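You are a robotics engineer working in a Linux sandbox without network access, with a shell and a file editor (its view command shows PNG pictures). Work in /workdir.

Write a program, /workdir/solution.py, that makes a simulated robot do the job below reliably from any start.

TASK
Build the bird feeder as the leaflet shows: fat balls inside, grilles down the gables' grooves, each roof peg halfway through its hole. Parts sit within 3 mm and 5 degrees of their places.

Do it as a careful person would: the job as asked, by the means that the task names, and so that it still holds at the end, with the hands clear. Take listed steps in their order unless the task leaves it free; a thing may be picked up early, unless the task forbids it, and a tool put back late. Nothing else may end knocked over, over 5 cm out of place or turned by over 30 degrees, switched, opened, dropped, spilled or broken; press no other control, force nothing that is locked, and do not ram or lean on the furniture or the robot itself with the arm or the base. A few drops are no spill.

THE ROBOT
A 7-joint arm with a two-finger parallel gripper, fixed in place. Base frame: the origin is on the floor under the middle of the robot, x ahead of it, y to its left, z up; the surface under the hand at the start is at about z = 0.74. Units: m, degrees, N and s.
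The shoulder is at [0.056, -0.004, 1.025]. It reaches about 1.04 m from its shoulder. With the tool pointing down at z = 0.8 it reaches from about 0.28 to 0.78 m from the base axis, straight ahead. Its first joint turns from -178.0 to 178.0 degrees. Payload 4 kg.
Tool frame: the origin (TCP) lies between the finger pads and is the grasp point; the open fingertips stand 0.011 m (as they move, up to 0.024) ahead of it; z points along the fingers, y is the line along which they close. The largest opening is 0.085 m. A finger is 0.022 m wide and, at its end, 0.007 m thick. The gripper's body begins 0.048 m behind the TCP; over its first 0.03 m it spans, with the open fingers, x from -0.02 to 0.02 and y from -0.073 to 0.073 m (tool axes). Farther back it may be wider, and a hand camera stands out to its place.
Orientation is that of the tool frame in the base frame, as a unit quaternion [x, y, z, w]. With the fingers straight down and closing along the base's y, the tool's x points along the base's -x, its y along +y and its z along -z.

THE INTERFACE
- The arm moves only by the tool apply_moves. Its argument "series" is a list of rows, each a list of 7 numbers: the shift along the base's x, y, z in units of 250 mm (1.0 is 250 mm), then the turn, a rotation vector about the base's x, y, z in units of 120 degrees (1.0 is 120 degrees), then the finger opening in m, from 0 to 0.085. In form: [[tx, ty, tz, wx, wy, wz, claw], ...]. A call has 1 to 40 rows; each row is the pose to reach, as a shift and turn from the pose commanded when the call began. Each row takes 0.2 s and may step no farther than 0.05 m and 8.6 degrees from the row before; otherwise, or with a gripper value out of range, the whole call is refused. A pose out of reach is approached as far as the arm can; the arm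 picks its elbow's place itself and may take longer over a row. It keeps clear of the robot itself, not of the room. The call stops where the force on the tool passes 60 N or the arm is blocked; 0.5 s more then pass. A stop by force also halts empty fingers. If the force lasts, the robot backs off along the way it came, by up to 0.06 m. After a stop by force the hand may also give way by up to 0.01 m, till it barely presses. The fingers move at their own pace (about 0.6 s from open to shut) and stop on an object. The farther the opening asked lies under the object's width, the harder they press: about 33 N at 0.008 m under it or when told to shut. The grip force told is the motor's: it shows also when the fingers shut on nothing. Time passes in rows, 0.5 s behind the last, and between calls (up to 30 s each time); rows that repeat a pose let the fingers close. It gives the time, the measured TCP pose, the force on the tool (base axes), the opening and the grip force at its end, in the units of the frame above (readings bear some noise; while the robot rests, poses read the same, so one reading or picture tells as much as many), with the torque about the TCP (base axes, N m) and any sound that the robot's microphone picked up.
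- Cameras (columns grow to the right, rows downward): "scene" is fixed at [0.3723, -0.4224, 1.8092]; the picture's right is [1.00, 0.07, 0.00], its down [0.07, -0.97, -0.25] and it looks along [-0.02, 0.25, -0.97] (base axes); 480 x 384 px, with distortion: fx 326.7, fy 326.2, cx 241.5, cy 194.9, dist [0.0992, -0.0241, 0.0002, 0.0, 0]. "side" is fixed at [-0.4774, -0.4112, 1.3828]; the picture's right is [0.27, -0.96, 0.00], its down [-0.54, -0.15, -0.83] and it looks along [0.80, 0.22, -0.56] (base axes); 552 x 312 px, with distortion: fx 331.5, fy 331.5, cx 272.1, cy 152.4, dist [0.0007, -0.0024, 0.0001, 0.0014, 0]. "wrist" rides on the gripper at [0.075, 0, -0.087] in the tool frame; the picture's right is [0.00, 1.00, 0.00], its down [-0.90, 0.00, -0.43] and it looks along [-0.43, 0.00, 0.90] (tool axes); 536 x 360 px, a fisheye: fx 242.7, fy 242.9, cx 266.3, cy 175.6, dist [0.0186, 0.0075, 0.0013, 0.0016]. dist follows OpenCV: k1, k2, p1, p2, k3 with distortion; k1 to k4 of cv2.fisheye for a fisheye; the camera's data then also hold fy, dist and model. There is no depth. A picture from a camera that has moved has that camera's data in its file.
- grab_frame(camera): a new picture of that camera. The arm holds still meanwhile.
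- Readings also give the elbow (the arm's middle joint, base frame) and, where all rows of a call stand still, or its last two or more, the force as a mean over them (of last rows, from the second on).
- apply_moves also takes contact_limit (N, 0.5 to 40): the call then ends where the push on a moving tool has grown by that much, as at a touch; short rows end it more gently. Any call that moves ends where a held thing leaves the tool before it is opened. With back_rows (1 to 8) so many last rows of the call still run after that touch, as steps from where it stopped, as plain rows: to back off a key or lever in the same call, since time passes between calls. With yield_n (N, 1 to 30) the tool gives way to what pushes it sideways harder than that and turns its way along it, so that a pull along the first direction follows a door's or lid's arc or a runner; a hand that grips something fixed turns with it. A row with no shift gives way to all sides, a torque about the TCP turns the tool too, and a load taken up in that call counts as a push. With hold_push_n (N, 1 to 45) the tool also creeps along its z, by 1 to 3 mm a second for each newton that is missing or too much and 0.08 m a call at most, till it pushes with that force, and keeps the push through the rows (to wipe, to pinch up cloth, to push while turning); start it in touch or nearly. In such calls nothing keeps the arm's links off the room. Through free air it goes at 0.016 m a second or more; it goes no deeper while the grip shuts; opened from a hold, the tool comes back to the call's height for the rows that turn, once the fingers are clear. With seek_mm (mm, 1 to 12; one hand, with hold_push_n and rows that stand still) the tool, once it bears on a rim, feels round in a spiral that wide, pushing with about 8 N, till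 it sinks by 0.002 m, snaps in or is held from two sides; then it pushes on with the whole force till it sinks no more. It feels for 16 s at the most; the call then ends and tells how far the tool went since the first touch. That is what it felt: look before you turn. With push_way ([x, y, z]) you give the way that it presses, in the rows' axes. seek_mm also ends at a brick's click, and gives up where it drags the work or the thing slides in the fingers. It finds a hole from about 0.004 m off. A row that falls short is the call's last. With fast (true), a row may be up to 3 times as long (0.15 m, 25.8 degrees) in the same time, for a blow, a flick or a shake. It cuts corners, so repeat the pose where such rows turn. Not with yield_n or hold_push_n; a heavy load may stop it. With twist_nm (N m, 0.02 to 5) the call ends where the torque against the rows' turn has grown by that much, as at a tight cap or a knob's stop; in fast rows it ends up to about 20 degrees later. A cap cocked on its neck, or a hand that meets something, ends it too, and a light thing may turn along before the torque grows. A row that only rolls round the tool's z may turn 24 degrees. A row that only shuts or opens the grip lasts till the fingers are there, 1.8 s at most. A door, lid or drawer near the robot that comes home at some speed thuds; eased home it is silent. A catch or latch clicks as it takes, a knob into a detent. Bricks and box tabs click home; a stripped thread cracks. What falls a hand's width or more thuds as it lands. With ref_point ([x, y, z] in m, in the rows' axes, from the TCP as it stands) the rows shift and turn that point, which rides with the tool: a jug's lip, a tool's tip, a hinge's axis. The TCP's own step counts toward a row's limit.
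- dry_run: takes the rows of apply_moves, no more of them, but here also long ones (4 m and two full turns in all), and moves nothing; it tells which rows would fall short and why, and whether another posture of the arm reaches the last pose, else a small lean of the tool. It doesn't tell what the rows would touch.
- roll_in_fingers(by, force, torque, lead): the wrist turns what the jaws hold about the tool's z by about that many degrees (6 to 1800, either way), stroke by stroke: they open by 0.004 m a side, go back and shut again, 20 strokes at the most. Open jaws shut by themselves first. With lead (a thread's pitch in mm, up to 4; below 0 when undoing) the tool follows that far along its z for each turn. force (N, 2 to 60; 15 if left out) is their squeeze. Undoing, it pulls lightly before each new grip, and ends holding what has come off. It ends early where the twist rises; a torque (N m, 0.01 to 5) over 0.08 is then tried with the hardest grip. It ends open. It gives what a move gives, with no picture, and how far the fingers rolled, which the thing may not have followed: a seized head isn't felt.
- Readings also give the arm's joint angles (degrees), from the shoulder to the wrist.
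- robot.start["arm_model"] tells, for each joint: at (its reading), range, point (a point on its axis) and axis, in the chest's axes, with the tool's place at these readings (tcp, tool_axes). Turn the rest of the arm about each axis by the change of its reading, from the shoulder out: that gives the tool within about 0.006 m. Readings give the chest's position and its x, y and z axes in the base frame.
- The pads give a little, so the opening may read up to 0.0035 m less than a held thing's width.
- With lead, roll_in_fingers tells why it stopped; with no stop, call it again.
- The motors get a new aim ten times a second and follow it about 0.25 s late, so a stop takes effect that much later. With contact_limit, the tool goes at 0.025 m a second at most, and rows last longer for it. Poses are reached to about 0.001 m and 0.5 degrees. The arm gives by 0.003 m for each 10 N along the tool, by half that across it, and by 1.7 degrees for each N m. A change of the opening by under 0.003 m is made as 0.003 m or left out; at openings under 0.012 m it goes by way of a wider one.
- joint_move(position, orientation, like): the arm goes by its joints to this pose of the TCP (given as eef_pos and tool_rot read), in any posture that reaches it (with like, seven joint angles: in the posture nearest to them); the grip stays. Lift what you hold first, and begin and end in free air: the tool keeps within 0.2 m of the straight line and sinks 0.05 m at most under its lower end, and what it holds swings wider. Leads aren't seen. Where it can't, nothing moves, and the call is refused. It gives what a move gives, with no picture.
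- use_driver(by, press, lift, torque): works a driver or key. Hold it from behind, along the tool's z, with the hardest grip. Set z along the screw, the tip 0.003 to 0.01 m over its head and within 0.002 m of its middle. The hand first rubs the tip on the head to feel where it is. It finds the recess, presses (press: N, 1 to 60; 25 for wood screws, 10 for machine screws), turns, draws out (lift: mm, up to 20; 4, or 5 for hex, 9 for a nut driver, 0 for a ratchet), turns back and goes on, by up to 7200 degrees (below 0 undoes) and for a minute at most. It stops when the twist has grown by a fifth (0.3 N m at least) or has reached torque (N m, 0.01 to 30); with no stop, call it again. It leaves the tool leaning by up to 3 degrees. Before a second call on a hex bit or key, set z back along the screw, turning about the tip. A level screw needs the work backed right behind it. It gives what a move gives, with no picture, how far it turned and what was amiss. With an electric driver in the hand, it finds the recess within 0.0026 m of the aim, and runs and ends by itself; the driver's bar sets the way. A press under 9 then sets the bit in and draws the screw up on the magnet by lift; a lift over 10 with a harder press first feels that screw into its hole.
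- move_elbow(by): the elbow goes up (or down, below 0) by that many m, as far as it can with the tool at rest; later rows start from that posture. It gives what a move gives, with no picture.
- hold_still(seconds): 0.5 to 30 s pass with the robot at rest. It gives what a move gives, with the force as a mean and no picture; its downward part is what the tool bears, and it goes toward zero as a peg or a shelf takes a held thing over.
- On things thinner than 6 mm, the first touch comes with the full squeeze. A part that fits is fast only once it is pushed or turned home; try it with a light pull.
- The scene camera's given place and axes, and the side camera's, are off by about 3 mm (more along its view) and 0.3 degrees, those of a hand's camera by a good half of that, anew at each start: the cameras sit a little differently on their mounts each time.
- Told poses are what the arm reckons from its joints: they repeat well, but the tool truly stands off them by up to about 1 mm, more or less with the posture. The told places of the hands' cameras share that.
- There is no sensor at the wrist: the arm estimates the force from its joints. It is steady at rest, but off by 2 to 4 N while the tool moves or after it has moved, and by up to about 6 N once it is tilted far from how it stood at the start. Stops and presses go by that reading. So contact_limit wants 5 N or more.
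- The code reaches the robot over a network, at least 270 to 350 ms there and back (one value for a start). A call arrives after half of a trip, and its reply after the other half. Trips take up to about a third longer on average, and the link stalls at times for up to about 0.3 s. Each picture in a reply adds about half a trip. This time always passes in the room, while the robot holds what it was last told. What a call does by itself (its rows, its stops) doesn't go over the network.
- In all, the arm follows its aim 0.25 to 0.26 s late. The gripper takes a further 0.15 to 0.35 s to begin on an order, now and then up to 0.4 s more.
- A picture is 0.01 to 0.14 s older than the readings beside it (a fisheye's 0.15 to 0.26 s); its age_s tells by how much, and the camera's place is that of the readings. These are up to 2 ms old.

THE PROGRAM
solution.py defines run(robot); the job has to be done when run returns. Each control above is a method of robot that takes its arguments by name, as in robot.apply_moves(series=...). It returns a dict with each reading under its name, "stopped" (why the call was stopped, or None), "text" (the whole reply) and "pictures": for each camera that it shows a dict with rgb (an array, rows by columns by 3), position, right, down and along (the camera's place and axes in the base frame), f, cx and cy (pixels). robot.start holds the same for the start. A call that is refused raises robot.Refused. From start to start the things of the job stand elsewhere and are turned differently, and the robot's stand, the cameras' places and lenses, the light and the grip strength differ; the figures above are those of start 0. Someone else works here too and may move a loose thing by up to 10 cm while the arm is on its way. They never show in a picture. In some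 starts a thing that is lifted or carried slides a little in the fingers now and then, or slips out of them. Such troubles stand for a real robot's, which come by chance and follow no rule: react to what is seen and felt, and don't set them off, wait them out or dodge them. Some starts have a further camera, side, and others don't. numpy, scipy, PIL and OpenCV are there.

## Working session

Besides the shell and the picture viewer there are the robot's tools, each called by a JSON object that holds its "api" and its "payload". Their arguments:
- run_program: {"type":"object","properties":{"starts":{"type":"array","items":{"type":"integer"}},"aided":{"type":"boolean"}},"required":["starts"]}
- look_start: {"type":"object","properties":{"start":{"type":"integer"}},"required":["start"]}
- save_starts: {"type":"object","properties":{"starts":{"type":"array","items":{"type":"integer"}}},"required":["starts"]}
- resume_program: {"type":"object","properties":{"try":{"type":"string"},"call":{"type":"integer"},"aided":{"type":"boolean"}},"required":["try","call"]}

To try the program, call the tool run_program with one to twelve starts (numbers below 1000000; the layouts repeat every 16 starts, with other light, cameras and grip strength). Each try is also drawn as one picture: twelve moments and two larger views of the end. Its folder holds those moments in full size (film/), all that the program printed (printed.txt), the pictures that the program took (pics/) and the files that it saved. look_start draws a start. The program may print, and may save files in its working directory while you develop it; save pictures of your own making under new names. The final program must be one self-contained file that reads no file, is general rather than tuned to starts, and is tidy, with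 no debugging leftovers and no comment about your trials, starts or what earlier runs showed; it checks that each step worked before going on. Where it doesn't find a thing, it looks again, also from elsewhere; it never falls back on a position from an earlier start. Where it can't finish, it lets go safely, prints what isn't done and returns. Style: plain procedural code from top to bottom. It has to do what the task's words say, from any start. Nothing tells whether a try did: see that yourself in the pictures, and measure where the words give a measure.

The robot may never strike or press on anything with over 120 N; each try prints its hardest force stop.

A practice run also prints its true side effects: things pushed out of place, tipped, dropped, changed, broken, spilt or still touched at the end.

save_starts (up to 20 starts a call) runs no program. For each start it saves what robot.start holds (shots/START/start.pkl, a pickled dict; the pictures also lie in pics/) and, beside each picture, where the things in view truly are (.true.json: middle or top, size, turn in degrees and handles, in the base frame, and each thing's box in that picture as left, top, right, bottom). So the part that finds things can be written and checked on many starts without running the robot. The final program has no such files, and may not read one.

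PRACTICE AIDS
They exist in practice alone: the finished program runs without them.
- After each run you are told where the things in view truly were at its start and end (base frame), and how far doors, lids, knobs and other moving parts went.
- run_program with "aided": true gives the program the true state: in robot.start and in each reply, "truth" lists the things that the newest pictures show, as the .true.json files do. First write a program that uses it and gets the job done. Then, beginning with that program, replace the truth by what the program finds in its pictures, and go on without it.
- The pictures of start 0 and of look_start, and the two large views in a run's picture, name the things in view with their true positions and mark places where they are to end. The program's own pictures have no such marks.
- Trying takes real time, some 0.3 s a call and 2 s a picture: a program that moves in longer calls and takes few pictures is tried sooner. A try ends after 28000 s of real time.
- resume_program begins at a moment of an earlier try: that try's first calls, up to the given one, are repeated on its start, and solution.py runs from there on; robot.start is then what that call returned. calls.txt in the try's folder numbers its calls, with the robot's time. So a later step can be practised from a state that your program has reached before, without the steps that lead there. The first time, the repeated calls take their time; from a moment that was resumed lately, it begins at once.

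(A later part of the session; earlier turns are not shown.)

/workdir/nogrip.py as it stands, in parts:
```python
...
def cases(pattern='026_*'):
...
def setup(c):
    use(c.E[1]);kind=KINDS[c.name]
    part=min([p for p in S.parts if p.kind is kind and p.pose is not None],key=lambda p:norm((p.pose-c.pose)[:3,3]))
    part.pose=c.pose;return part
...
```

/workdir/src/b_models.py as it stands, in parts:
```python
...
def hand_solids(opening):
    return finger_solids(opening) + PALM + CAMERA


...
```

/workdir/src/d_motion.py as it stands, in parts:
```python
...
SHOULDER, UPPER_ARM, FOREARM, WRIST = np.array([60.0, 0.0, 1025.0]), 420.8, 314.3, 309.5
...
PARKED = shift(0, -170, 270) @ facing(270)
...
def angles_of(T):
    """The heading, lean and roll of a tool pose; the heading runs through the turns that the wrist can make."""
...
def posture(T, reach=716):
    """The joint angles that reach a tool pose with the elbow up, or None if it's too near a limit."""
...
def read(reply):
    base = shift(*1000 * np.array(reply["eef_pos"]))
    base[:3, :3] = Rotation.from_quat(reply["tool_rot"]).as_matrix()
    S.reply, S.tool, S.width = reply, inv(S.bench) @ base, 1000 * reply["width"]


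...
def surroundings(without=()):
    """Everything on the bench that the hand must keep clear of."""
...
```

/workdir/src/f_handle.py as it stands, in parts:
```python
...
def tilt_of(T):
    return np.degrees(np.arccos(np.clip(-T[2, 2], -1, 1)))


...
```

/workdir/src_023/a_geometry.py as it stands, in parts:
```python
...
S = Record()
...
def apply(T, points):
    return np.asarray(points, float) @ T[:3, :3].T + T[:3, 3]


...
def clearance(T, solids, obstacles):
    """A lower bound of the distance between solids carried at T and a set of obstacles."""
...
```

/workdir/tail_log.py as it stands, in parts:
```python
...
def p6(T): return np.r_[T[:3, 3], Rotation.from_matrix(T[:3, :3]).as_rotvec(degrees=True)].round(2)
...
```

```bash
cd /workdir; cat nogrip.py; cat dev.py; cat sub.py; cat dsum.py; cat lg.sh; ls runs | tail -14
```

```text
from dev import *
import dev,re
def cases(pattern='026_*'):
    out=[]
    for d in sorted(glob.glob('runs/'+pattern)):
        run=os.path.basename(d);L=open(d+'/log.txt').read().split('\n');E=None;seen=set();seat=None
        for i,l in enumerate(L):
            if '=====' in l: seat=np.array(l.split('[')[2].split(']')[0].split(),float)
            if 'TROUBLE there is no way to grip' in l or 'TROUBLE the fingers missed' in l:
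                loc=[m for m in L[:i] if ' located ' in m][-1];name=loc.split('located ')[1].split(' [')[0]
                v=np.array(loc.split('[')[2].split(']')[0].split(),float);key=(name,)+tuple((v[:2]/60).round())
                if any(k[0]==name and norm(np.subtract(k[1:],key[1:]))<1.5 for k in seen): continue
                seen.add(key);E=E or load(run);n=int(loc.split('/')[1].split(']')[0])
                out.append(Record(run=run,E=E[n-2:n],name=name,pose=shift(*v[:3])@turn(*v[3:]),line=loc,seat=[s for k,s in LEAFLET if k.name==name and np.allclose(s[:3,3],seat)][0]))
    return out
def setup(c):
    use(c.E[1]);kind=KINDS[c.name]
    part=min([p for p in S.parts if p.kind is kind and p.pose is not None],key=lambda p:norm((p.pose-c.pose)[:3,3]))
    part.pose=c.pose;return part
if __name__=='__main__':
    ims=[]
    for k,c in enumerate(cases()):
        part=setup(c);kind=part.kind;obs=surroundings([part])
        plans=ways_to_take(part,part.pose,kind.grasps+kind.regrasps,obs)
        print(k,c.run[-3:],c.name[:9],p6(c.pose).round(),'takes',len(plans),'stands',len(list(free_stands(part,obs))),c.line.split('] ',2)[2][:48])
        ims.append(label(cv2.resize(overlay(c.E[0]['view'],[(kind,c.pose)],1,crop=(400,300),at=middle_of(part)),(320,240)),f'{k} {c.name}'))
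    sheet(ims,5)
import sys,pickle,glob,time,json,os
for f in sorted(glob.glob('/workdir/src/*.py'))+['/workdir/tail_log.py']: exec(compile(open(f).read(),f,'exec'))
def note(*a): print(*a)
def overlay(view,items,scale=2,crop=None,hand=False,gain=None,at=None):
    g=gain or 150/S.white.mean()
    im=cv2.resize(np.clip(view.lens['rgb'][...,::-1]*float(g),0,255).astype(np.uint8),None,fx=scale,fy=scale,interpolation=cv2.INTER_CUBIC)
    P=lambda u:tuple(np.round((u*scale+(scale-1)/2)*8).astype(int))
    allp=[]
    for it in items:
        kind,T=it[:2];others=it[2] if len(it)>2 else []
        e,o=visible_edges(kind,T,view,others)
        if not len(e): continue
        pts,gain_,off,tr=match_edges(kind,T,view,e,o,1.0);uv=project(view,pts)[0];allp.append(uv)
        for u,w in zip(uv,tr): cv2.circle(im,P(u),9,(0,255,255) if w>.4 else (255,0,255),-1,cv2.LINE_AA,3)
    if hand:
        for s in finger_solids(view.opening)+PALM[:1]:
            e=shape([s]).edges;uv,ok=project(view,apply(tool_of(view),e[:,:3]))
            for u in uv[ok]: cv2.circle(im,P(u),8,(255,255,0),-1,cv2.LINE_AA,3)
    if crop:
        c=(np.vstack(allp).min(0)+np.vstack(allp).max(0))/2*scale if allp else np.array(im.shape[1::-1])/2
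        if at is not None: c=project(view,np.array([at],float))[0][0]*scale
        im=cv2.getRectSubPix(im,crop,tuple(map(float,c.round())))
    return im
def sheet(ims,cols,name='/workdir/v/o.png'):
    ims=list(ims)
    while len(ims)%cols: ims.append(ims[0]*0)
    cv2.imwrite(name,np.vstack([np.hstack(ims[k:k+cols]) for k in range(0,len(ims),cols)]))
def label(im,t): cv2.putText(im,t,(4,16),0,0.5,(0,0,0),3);cv2.putText(im,t,(4,16),0,0.5,(255,255,255),1);return im
def load(run,name='log.pkl'):
    d=sorted(glob.glob(f'/workdir/runs/{run}'))[-1];out=[]
    with open(d+'/'+name,'rb') as f:
        while True:
            try: e=pickle.load(f)
            except EOFError: break
            if 'pic' in e:
                p=dict(e['pic']);p['rgb']=cv2.imdecode(p['rgb'],1);e['view']=make_view(p,e.get('width',e['opening']))
            out.append(e)
    return out
def use(e):
    S.bench,S.mount_error,S.white=e['bench'],e['mount_error'],e['white'];LOG.last=e.get('truth')
    if 'aim' in e:
        S.parts=[part_of(KINDS[n]) for n,_,_ in e['parts']]
        for p,(_,P,s) in zip(S.parts,e['parts']): p.pose,p.seat=P,s
        S.unexplored=[];S.hold=e.get('hold')
        for p,h in zip(S.parts,e.get('slots') or []): p.slot=h
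        S.floor=S.parts[0];S.held=None if e['held'] is None else S.parts[e['held']]
        S.racks,S.grip,S.aim,S.tool,S.opening,S.width=e['racks'],e['grip'],e['aim'],e['tool'],e['opening'],e['width']
def show(e,scale=1,only=None,**k):
    use(e)
    items=[(p.kind,S.tool@S.grip if p is S.held else p.pose,blockers(p)) for p in S.parts if p.pose is not None and (only is None or p.kind in only)]
    return overlay(e['view'],items,scale,**k)
def local_truth(T):
    out=[]
    for t in T or []:
        P=inv(S.bench)@shift(*np.array(t['centre'])*1000)@turn(z=t['yaw']);out.append((t['name'],P,t.get('tilt',0)))
    return out
def sub(f,*pairs):
    f='/workdir/src/'+f;s=open(f).read()
    for a,b in zip(pairs[::2],pairs[1::2]):
        assert a in s,(f,a)
        s=s.replace(a,b)
    open(f,'w').write(s)
import sys,glob,re,itertools
for d in sorted(glob.glob(f'/workdir/runs/{sys.argv[1]}')):
    L=open(d+'/log.txt').read().split('\n');steps=[]
    for l in L:
        if '=====' in l: steps.append([l.split(' ')[0]+l.split('===== ')[1].split(' [')[0].split()[-1],[]])
        elif steps:
            t=l.split('] ',1)[-1]
            if t.startswith('DROP'): steps[-1][1].append('DROP')
            elif t.startswith('TROUBLE') and 'forced' not in t: steps[-1][1].append(re.sub(r'the |roof peg|gable|grille|peanut cup|sunflower seed cup|fat ball|roof|perch','',t[8:]).strip()[:26])
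            elif t.startswith('stand'): steps[-1][1].append('stand')
            elif t.startswith('found'): steps[-1][1].append('found(t%s)'%t.split('tilt')[-1].strip()[:4])
            elif t.startswith('FAILED'): steps[-1][1].append('FAILED'+('!!!' if 'Traceback' in t else ''))
    print(d[-3:],end=': ')
    for n,ev in steps:
        if ev: print(n,','.join(k+(f'x{c}' if c>1 else '') for k,g in itertools.groupby(ev) for c in [len(list(g))])[:230],end='\n     ')
    print()
#!/bin/bash
# lg.sh RUN [extra patterns to drop]
grep -v "candidate\| found\| site\|\]  gable \[\|lined\|loose\|last look\|gripped\|^eef\|^tool\|^ft_\|^wid\|\]  stop ${2:+\\|$2}" $(ls -d /workdir/runs/$1 | tail -1)/log.txt | sed 's/\] vs truth/] vt/; s/ yaw [-0-9]* tilt/ t/g' | cut -c1-150
025_start618
025_start619
026_start704
026_start705
026_start706
026_start707
026_start708
026_start709
026_start713
026_start714
026_start716
026_start717
026_start718
026_start719
```

```bash
cd /workdir; python dsum.py '026*' | cut -c1-220 | head -80
```

```text
704: [27/13]gable DROP,found(t90),stand
     [103/31]gable DROP,found(t0)
     [157/45]ball DROP,found(t164)
     [204/59]perch DROP,found(t8)
     [261/73]cup DROP,found(t0)
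     [311/87]cup DROP,found(t91)
     [362/101]grille DROP,found(t0),isn't where it was,found(t89)
     
705: [56/21]gable stopped in row 4: held thi,found(t0)
     [115/35]cup DROP,found(t180),there is no way to gripx9,FAILED
     [180/59]grille DROP,found(t14)
     [232/74]grille DROP,found(t44),there is no way to gripx9,FAILED
     [297/98]roof DROP,found(t162),there is no way to gripx9,FAILED
     [363/122]peg DROP,found(t4),there is no way to grip
     
706: [147/30]cup DROP,found(t0)
     [199/44]grille DROP,found(t114),fingers missed
     [266/62]grille fingers missedx10,FAILED
     [398/92]roof DROP,arm fell shortx9,FAILED
     [539/131]peg DROP,found(t90),there is no way to grip
     
707: [27/13]gable DROP,found(t0)
     [96/27]gable DROP,found(t0)
     [164/41]ball DROP,found(t124)
     [214/55]perch DROP,found(t63),stand
     [281/73]cup DROP,found(t0)
     [332/87]cup DROP,found(t0),stand
     [397/105]grille DROP,found(t120),isn't where it was,found(t120)
     
708: [27/13]gable DROP,found(t0)
     [81/27]gable DROP,found(t0)
     [136/41]ball DROP,found(t27)
     [186/55]perch DROP,found(t135)
     [231/69]cup DROP,found(t90),there is no way to gripx9,FAILED
     [296/93]cup DROP,found(t156),there is no way to gripx9,FAILED
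     [364/117]grille DROP,found(t3),there is no way to grip
     
709: [183/31]cup DROP,a  wasn't foundx9,FAILED
     [561/196]grille DROP,found(t100),there is no way to grip
     [622/213]grille there is no way to gripx10,FAILED
     [672/233]roof DROP,found(t0)
     [723/247]peg DROP,found(t116),there is no way to grip
     
713: [27/13]gable DROP,found(t27)
     [81/27]gable DROP,found(t98),there is no way to gripx9,FAILED
     
714: [27/13]gable DROP,found(t0)
     [79/27]gable DROP,found(t42),there is no way to gripx9,FAILED
     
716: [91/29]cup DROP,found(t0),isn't where it was,found(t0),there is no way to gripx8,FAILED
     [163/56]grille DROP,found(t0)
     [221/71]grille DROP,found(t12)
     [288/89]roof DROP,found(t19)
     [335/103]peg DROP,found(t133),there is no way to grip
     
717: [27/13]gable DROP,found(t0)
     [81/27]gable DROP,found(t90),there is no way to gripx9,FAILED
     
718: [27/13]gable DROP,found(t0)
     [95/27]gable DROP,found(t76),there is no way to gripx9,FAILED
     
719: [59/28]gable DROP,found(t82),there is no way to grip
     [124/44]gable there is no way to gripx10,FAILED
     
```

```bash
cd /workdir; python nogrip.py | cut -c1-170
```

```text
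0 705 peanut cu [-197. -156.  -11. -180.    0.    0.] takes 0 stands 20 0.71 0.76 vs truth [-0.6 0.2 -1.8] yaw 18 tilt 1
1 705 grille [ -94.  -97.    4.   -0.  -66. -167.] takes 0 stands 7 0.65 0.6 vs truth [0.4 -1.8 -2.4] yaw -180 tilt 
2 705 roof [  26.  132.   15. -163.   -7.   -8.] takes 0 stands 0 0.67 0.7 vs truth [-0.1 2.9 -20.1] yaw -0 tilt 1
3 705 roof peg [-45. -59.   4.   0.   0. 179.] takes 0 stands 7 0.68 0.64 vs truth [-0.2 -0.7 -1.1] yaw -180 til
4 706 grille [-37. 116.  16.   0.   0.   0.] takes 22 stands 3 0.5 0.57 vs truth [92.6 -6.5 34.2] yaw 3 tilt 11
5 706 roof peg [ -23.  -85.  -20.   -0.   -0. -179.] takes 0 stands 7 0.57 0.46 vs truth [-0.8 1.1 -1.] yaw -179 tilt 
6 708 sunflower [-310. -123.   -5.  -71.   68.  -69.] takes 0 stands 17 0.7 0.74 vs truth [-0.5 -0.1 -0.5] yaw -179 tilt
7 708 peanut cu [  54. -112.   -6.  162.    1.    2.] takes 4 stands 20 0.72 0.68 vs truth [-0.8 -0.1 -3.6] yaw 102 tilt
8 708 grille [-285.   51.  -14. -100.   -6.   -5.] takes 0 stands 3 0.45 0.49 vs truth [-87.5 21.2 -51.8] yaw 1 tilt
9 709 grille [-177.  -31.   10.   88.  -50.  -32.] takes 18 stands 3 0.62 0.59 vs truth [-0.4 1.1 -1.3] yaw 0 tilt 10
10 709 roof peg [ -32. -114.  -21.   -0.    0.  157.] takes 0 stands 7 0.66 0.66 vs truth [-1.4 0.6 -2.] yaw 180 tilt 1
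11 713 gable [-137.   93.    1.  -34.  -92.    5.] takes 0 stands 14 0.52 0.51 vs truth [59.4 -18.4 69.4] yaw 0 tilt 
12 714 gable [-166.  107.    1.  -41.   -8.   -4.] takes 8 stands 10 0.62 0.53 vs truth [6.5 -42.8 15.9] yaw 0 tilt 4
13 716 peanut cu [456.  16.   2. 179.  -0.  -2.] takes 4 stands 20 0.63 0.65 vs truth [323.2 18. -3.3] yaw -112 til
14 716 roof peg [ -38. -174.  -13.   -4.  -16.    5.] takes 0 stands 7 0.75 0.77 vs truth [0.3 -0.1 -0.2] yaw 0 tilt 13
15 717 gable [-238.  132.    9.  -90.    0.    0.] takes 0 stands 12 0.61 0.58 vs truth [-0.6 -62.6 62.4] yaw -0 tilt
16 718 gable [-215.   66.    4. -109.    7. -141.] takes 0 stands 8 0.83 0.82 vs truth [-59. 4. 45.3] yaw -180 tilt 
17 719 gable [-154.    9.   21.  -26.  -79.   35.] takes 0 stands 26 0.68 0.7 vs truth [61.9 4.1 52.9] yaw 179 tilt 8
```

View /workdir/v/o.png

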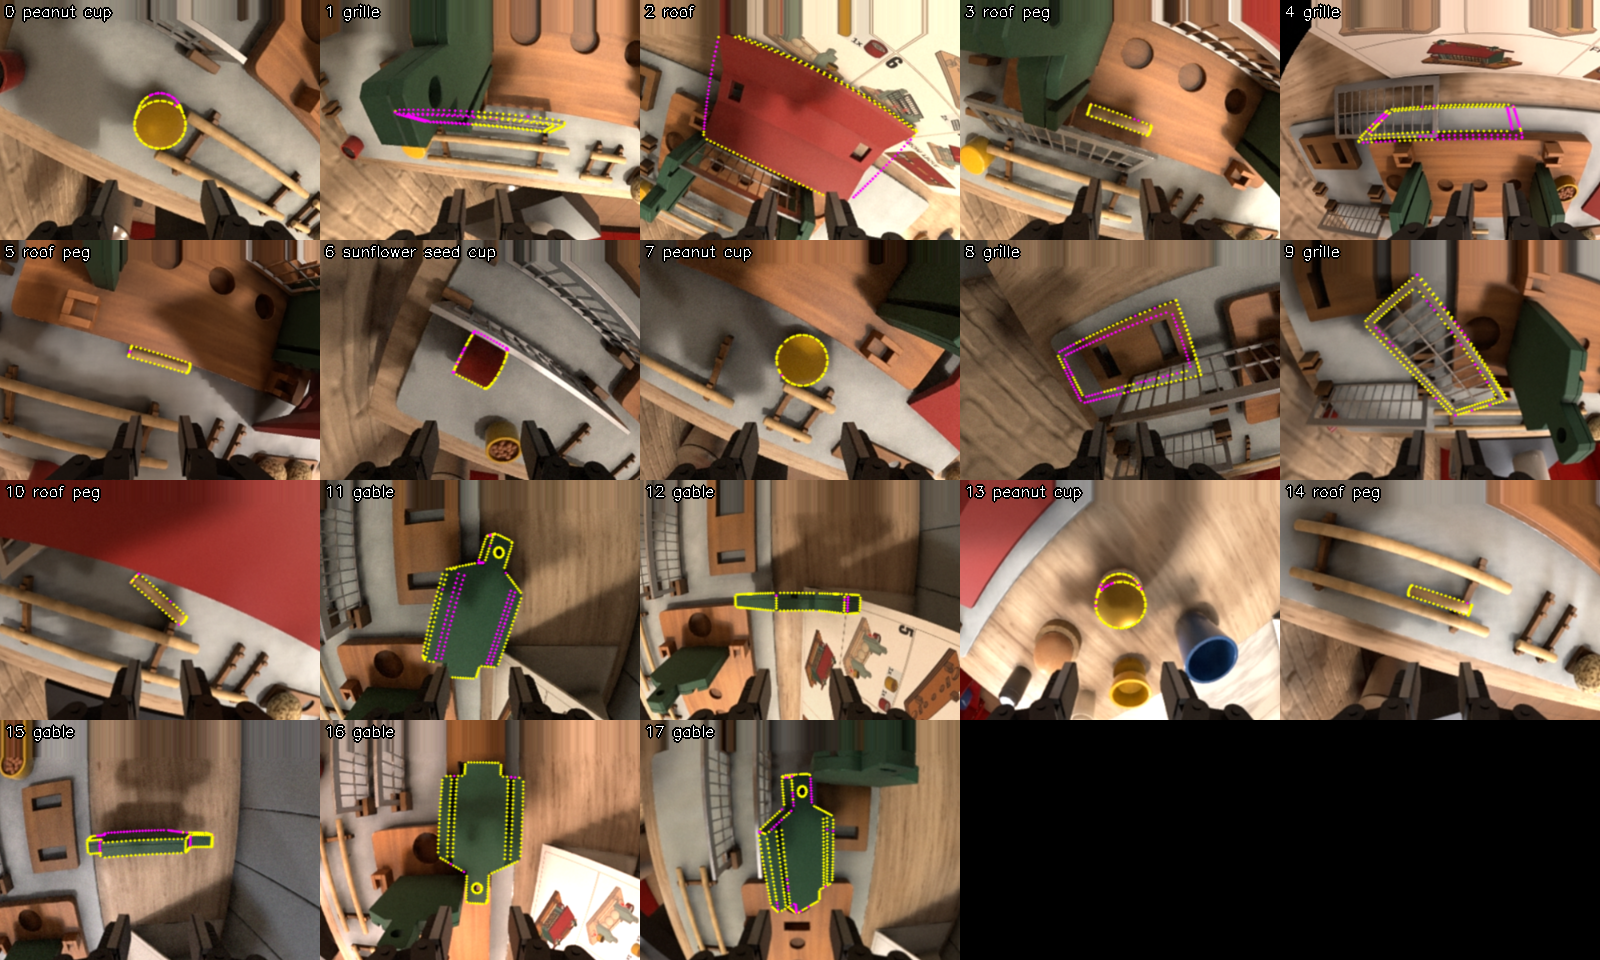

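```bash
cd /workdir; for f in runs/*/log.txt; do python - "$f" <<'E'
import sys
L=open(sys.argv[1]).read().split('\n');cur='';n=0;takes=0
for l in L:
    if '=====' in l: cur=l.split('===== ')[1].split(' call')[0];n+=1
    if 'gripped' in l: takes+=1
    if '!!' in l and ('held thi' in l): print(sys.argv[1][5:-8],n,takes,cur,l[:110])
E
done; ls runs | wc -l; ls runs/*/log.txt | wc -l
```

```text
016_start209 11 11 grille [0. -31. 40.] [353/96]  !! stopped in row 6: the held thing left the tool; the commanded pose is now the measured one [] [1.
017_start208 10 12 grille [0. 31. 40.] [1035/138]  !! stopped in row 9: the held thing left the tool; the commanded pose is now the measured one [] [
017_start210 8 8 sunflower seed cup [-132. 0. 5.] [243/72]  !! stopped in row 6: the held thing left the tool; the commanded pose is now the measured one [] [-1
017_start214 12 12 roof [0. 0. 118.] [469/122]  !! stopped in row 5: the held thing left the tool; the commanded pose is now the measured one [] [0
017_start215 11 14 grille [0. -31. 40.] [809/123]  !! stopped in row 16: the held thing left the tool; the commanded pose is now the measured one [] [
017_start223 12 12 roof [0. 0. 118.] [558/128]  !! stopped in row 5: the held thing left the tool; the commanded pose is now the measured one [] [-
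022_start327 11 11 grille [0. -31. 40.] [375/100]  !! stopped in row 7: the held thing left the tool; the commanded pose is now the measured one [] [0
022_start331 1 1 gable [-88. 0. 0.] [39/16]  !! stopped in row 6: the held thing left the tool; the commanded pose is now the measured one [] [-1.
022_start331 10 11 grille [0. 31. 40.] [332/93]  !! stopped in row 6: the held thing left the tool; the commanded pose is now the measured one [] [-1
023_start404 9 9 peanut cup [132. 0. 5.] [285/80]  !! stopped in row 6: the held thing left the tool; the commanded pose is now the measured one heard:
023_start412 1 1 gable [-88. 0. 0.] [39/16]  !! stopped in row 6: the held thing left the tool; the commanded pose is now the measured one [] [1.9
024_start523 1 1 gable [-88. 0. 0.] [38/16]  !! stopped in row 6: the held thing left the tool; the commanded pose is now the measured one [] [1.2
025_start609 11 11 grille [0. -31. 40.] [358/97]  !! stopped in row 6: the held thing left the tool; the commanded pose is now the measured one [] [1.
025_start612 2 2 gable [88. 0. 0.] [75/24]  !! stopped in row 6: the held thing left the tool; the commanded pose is now the measured one [] [-0.
026_start705 2 2 gable [88. 0. 0.] [68/24]  !! stopped in row 4: the held thing left the tool; the commanded pose is now the measured one [] [-1.
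026_start705 3 4 peanut cup [132. 0. 5.] [126/38]  !! stopped in row 8: the held thing left the tool; the commanded pose is now the measured one heard:
112
95
```

```bash
cd /workdir; cat > t_time.py <<'E'
from nogrip import *
import dev
c=cases()[15];part=setup(c);obs=surroundings([part])
T=PARKED;solids=hand_solids(30)
for name,f in (('clear',lambda:clearance(T,solids,obs)),('posture',lambda:posture(T)),('angles',lambda:angles_of(T)),('hand',lambda:hand_solids(30)),('tilt',lambda:tilt_of(T))):
    t=time.time()
    for _ in range(200): f()
    print(name,(time.time()-t)/200*1000,'ms')
print(obs.points.shape,obs.ways.shape)
print(p6(inv(S.bench)),apply(inv(S.bench),SHOULDER))
E
python t_time.py
```

```text
clear 0.31874775886535645 ms
posture 0.037102699279785156 ms
angles 0.06043553352355957 ms
hand 0.019043684005737305 ms
tilt 0.004590749740600586 ms
(484, 3) (225, 3)
[ 127.41 -535.74 -776.      0.      0.    135.19] [  84.85 -493.45  249.  ]
```

```bash
cd /workdir; grep -h "joints\| short" runs/02[2-6]*/log.txt | cut -c1-200 | awk 'NR%3==1' | head -30; grep -c "joints\| short" runs/02[2-6]*/log.txt | grep -v ":0"; head -5 runs/026_start706/calls.txt | cut -c1-200
```

```text
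[339/93]  short [5.22 -0.02 0.47 0.07 0.26 -0.2] [-30.48 29.99 169.23] [359.85 12.52 0.03] [38.6, 39.2, 28.9, 73.8, -6.2, 73.9, 76.8] [-25.26 29.96 169.7] [359.64 12.26 0.1] ce: 33.9 joint angles: [38
[366/101]  short [4.13 0.42 0.61 -0.23 -0.07 -0.17] [-30.89 29.75 109.59] [359.79 12.27 -0.07] [38.7, 43.2, 28.6, 78.3, -8.1, 66.3, 77.0] [-26.76 30.17 110.2] [359.64 12.34 -0.31] .4 joint angles: [38
[456/116]  short [4.5 1.02 -0.39 0.01 -0.49 -0.35] [-291.27 -34.88 117.49] [359.67 -0. -0.01] [49.5, 47.7, 14.0, 62.6, -10.5, 71.2, 53.1] [-286.77 -33.86 117.1] [359.32 0.49 0.] ce: 34.7 joint angles:
[1/0]  joints [-71.9, 42.9, -84.1, 86.1, 42.5, 88.8, 168.9] [-244.8 -380.56 301.7] [495. -0. 0.]
[39/16]  short [-0.06 0.01 0.64 0.1 0.05 0.04] [-228.88 59.62 168.26] [180.07 -0.13 0.02] [67.4, 48.1, 59.9, 71.2, -40.5, 82.0, -101.4] [-228.94 59.63 168.9] [180.11 -0.08 -0.08] .289, 1.3019] joints 
[139/43]  short [-0.97 1.01 3.77 -0.05 0.19 0.13] [-46.42 0.25 28.03] [344.91 -11.98 -11.9] [-28.8, 47.6, 9.9, 83.5, -27.5, 58.7, 82.3] [-47.39 1.26 31.8] [345.05 -12.15 -11.99] int angles: [-28.8, 47
[1/0]  joints [-69.3, 36.9, -73.6, 85.4, 35.4, 84.0, 175.2] [-265.45 -445.19 324.3] [495. -0.11 0.]
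[410/118]  joints [47.2, 32.7, 43.2, 144.6, -39.2, 15.5, -60.1] [74.53 -140.81 8.73] [180.37 -12.01 0.]
[246/71]  short [5.58 0.79 -16.8 -0.83 -0.47 -0.41] [-362.67 -8.61 107.3] [275.52 -7.02 -12.05] [1.3, 65.9, 14.1, 29.6, -19.2, 73.7, -33.2] [-357.09 -7.82 90.5] [275.04 -6.15 -11.66] 0.1 joint angles:
[255/74]  short [-0.26 5.2 12.65 0.31 0.89 -0.42] [-334.88 15.09 41.05] [320. -20. 0.] [-0.9, 60.3, 7.2, 51.3, -12.5, 48.5, 14.4] [-335.14 20.28 53.7] [319.52 -20.88 -0.35] gles: [-0.9, 60.3, 7.2, 51.
[286/81]  short [-1.21 0.91 9.11 0.08 0.46 0.02] [-137.11 -1.03 30.19] [384.34 36.28 0.86] [4.9, 66.3, 10.3, 48.0, 24.8, 79.6, 62.0] [-138.32 -0.12 39.3] [384.27 35.89 1.15] 48.0, 24.8, 79.6, 62.0] el
[297/82]  short [-2.3 2.79 9.14 -0.59 2.49 0.49] [-136.23 -4.12 33.26] [384.04 40.06 0.06] [5.5, 67.2, 10.7, 46.4, 25.4, 81.7, 62.1] [-138.53 -1.33 42.4] [384.35 37.55 0.58] 6.4, 25.4, 81.7, 62.1] elb
[305/83]  short [-3.32 2.5 9.05 -0.28 2.57 0.34] [-135.35 -4.26 33.25] [384.03 40.06 0.07] [5.6, 67.3, 10.7, 46.3, 25.5, 81.7, 61.8] [-138.67 -1.75 42.3] [384.08 37.6 0.93] .5, 81.7, 61.8] elbow: [0.4
[313/83]  short [-3.23 1.42 9.15 -0.36 2.51 0.13] [-136.57 -2.18 33.25] [384.03 40.06 0.07] [5.5, 67.4, 10.7, 45.8, 25.4, 82.0, 61.7] [-139.8 -0.76 42.4] [383.91 37.61 0.82] 4, 82.0, 61.7] elbow: [0.4
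[475/99]  short [-4.77 1.87 5.24 -0.98 3.61 0.08] [-132.84 -5.11 34.96] [384.04 40.04 0.06] [6.5, 66.7, 14.3, 47.7, 21.2, 80.1, 63.3] [-137.61 -3.23 40.2] [383.91 36.33 0.68] 7, 21.2, 80.1, 63.3] elbo
[485/100]  short [-2.43 1.6 7.95 -0.47 2.17 0.] [-135.46 -3.7 34.95] [384.05 40.05 0.04] [6.8, 67.7, 14.7, 45.8, 22.0, 81.9, 63.4] [-137.89 -2.1 42.9] [383.88 37.87 0.54] .8, 22.0, 81.9, 63.4] elbow: 
[493/100]  short [-2.57 1.98 9.15 -0.37 1.75 0.21] [-137.1 -2.88 34.95] [384.05 40.05 0.04] [6.9, 68.0, 14.6, 45.0, 22.3, 82.5, 63.4] [-139.66 -0.9 44.1] [384.12 38.3 0.45] , 82.5, 63.4] elbow: [0.449
[501/101]  short [-2.49 2.11 8.31 -0.3 1.99 0.19] [-137.17 -3.87 34.99] [384.05 40.03 0.02] [6.9, 67.9, 14.4, 45.3, 22.4, 82.2, 63.2] [-139.66 -1.75 43.3] [384.05 38.09 0.61] 5.3, 22.4, 82.2, 63.2] el
[511/102]  short [-4.42 0.91 6.77 -0.37 2.88 -0.61] [-135.1 -2.24 35.03] [384.05 40.01 0.03] [6.4, 67.6, 13.9, 45.7, 22.1, 81.7, 62.7] [-139.52 -1.33 41.8] [383.14 37.23 0.91] 22.1, 81.7, 62.7] elbow:
[677/117]  short [-0.21 -1.35 8.59 0.01 0.07 -0.42] [-137.89 0.87 31.21] [384.34 36.28 0.86] [6.2, 66.7, 14.0, 47.5, 21.6, 79.8, 63.3] [-138.11 -0.48 39.8] [383.91 36.22 0.9] 5, 21.6, 79.8, 63.3] elbo
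[689/118]  short [-3.07 1.19 13.63 -0.06 2.82 -1.] [-134.73 -17.93 26.97] [385.72 39.34 0.31] [8.1, 64.6, 14.0, 52.9, 22.6, 77.2, 61.0] [-137.8 -16.74 40.6] [384.31 36.76 1.54] , 22.6, 77.2, 61.0] elb
[39/16]  short [-42.85 17.88 14.25 -0.1 -0.08 0.1] [-88.5 -0.42 179.25] [359.87 0.03 0.06] [-25.3, 34.0, 3.7, 73.4, -2.1, 72.6, 73.9] [-131.35 17.46 193.5] [359.98 0.11 -0.04] , 1.3729] joints allow a
[1/0]  joints [9.4, 8.9, -1.6, 100.6, 0.1, 70.4, 169.0] [-239. -88. 259.2] [450. -0. 0.]
[1/0]  joints [-63.0, 19.9, -63.6, 98.1, 18.4, 73.6, 175.4] [-193.68 -329.72 252.5] [495. -0. 0.]
[489/120]  joints [51.4, 34.5, 49.5, 145.0, -48.4, 18.3, -49.7] [74.74 -139.37 9.] [180.25 -12.03 0.]
[1/0]  joints [65.0, 13.2, 66.3, 102.8, -12.6, 72.2, -175.4] [213.4 -94.1 321.3] [90. -0.11 0.11]
[126/38]  short [0.92 0.01 0.28 -0.09 0.04 0.1] [-228.57 -173.36 197.22] [214.62 25.09 0.04] [-14.0, 16.0, 9.1, 108.1, -30.0, 65.3, -62.6] [-227.65 -173.34 197.5] [214.71 25.18 0.09] allow a turn abou
[426/99]  short [81.71 -9.16 13.76 0.44 -3.84 -0.72] [-279.74 -60. 193.04] [180. 10. -0.] [175.5, -51.6, 97.3, 82.5, 50.0, 82.8, -165.4] [-198.03 -69.16 206.8] [179.32 6.16 -0.46] rm can: row 1 (row 1
[438/103]  short [82.19 -13.66 -1.54 -0.15 -4.16 -0.02] [-279.74 -60. 193.04] [180. 10. 0.] [175.4, -55.8, 93.3, 83.9, 54.3, 85.0, -168.2] [-197.55 -73.66 191.5] [179.97 5.84 0.15] rm can: row 4 (row 
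[440/103]  short [80.4 -11.85 13.76 -0.02 -3.68 -0.36] [-279.74 -60. 193.04] [180. 10. -0.] [175.5, -54.6, 92.8, 82.3, 53.3, 86.0, -167.8] [-199.34 -71.85 206.8] [179.64 6.32 0.01] m can: row 1 (row 1
runs/022_start322/log.txt:8
runs/022_start323/log.txt:1
runs/022_start324/log.txt:1
runs/022_start327/log.txt:1
runs/022_start329/log.txt:1
runs/022_start331/log.txt:2
runs/022_start334/log.txt:3
runs/023_start403/log.txt:1
runs/023_start404/log.txt:2
runs/023_start405/log.txt:3
runs/023_start408/log.txt:39
runs/023_start409/log.txt:1
runs/023_start412/log.txt:1
runs/023_start414/log.txt:1
runs/024_start516/log.txt:1
runs/024_start521/log.txt:1
runs/024_start523/log.txt:1
runs/025_start609/log.txt:1
runs/025_start611/log.txt:1
runs/025_start612/log.txt:1
runs/025_start613/log.txt:3
runs/025_start616/log.txt:1
runs/025_start617/log.txt:1
runs/025_start618/log.txt:1
runs/026_start705/log.txt:2
runs/026_start706/log.txt:59
runs/026_start708/log.txt:1
runs/026_start709/log.txt:5
runs/026_start713/log.txt:1
runs/026_start714/log.txt:1
runs/026_start718/log.txt:1
runs/026_start719/log.txt:1
1 2.1 s apply_moves
2 10.3 s joint_move
3 10.7 s grab_frame
4 14.5 s apply_moves
5 14.9 s grab_frame
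```

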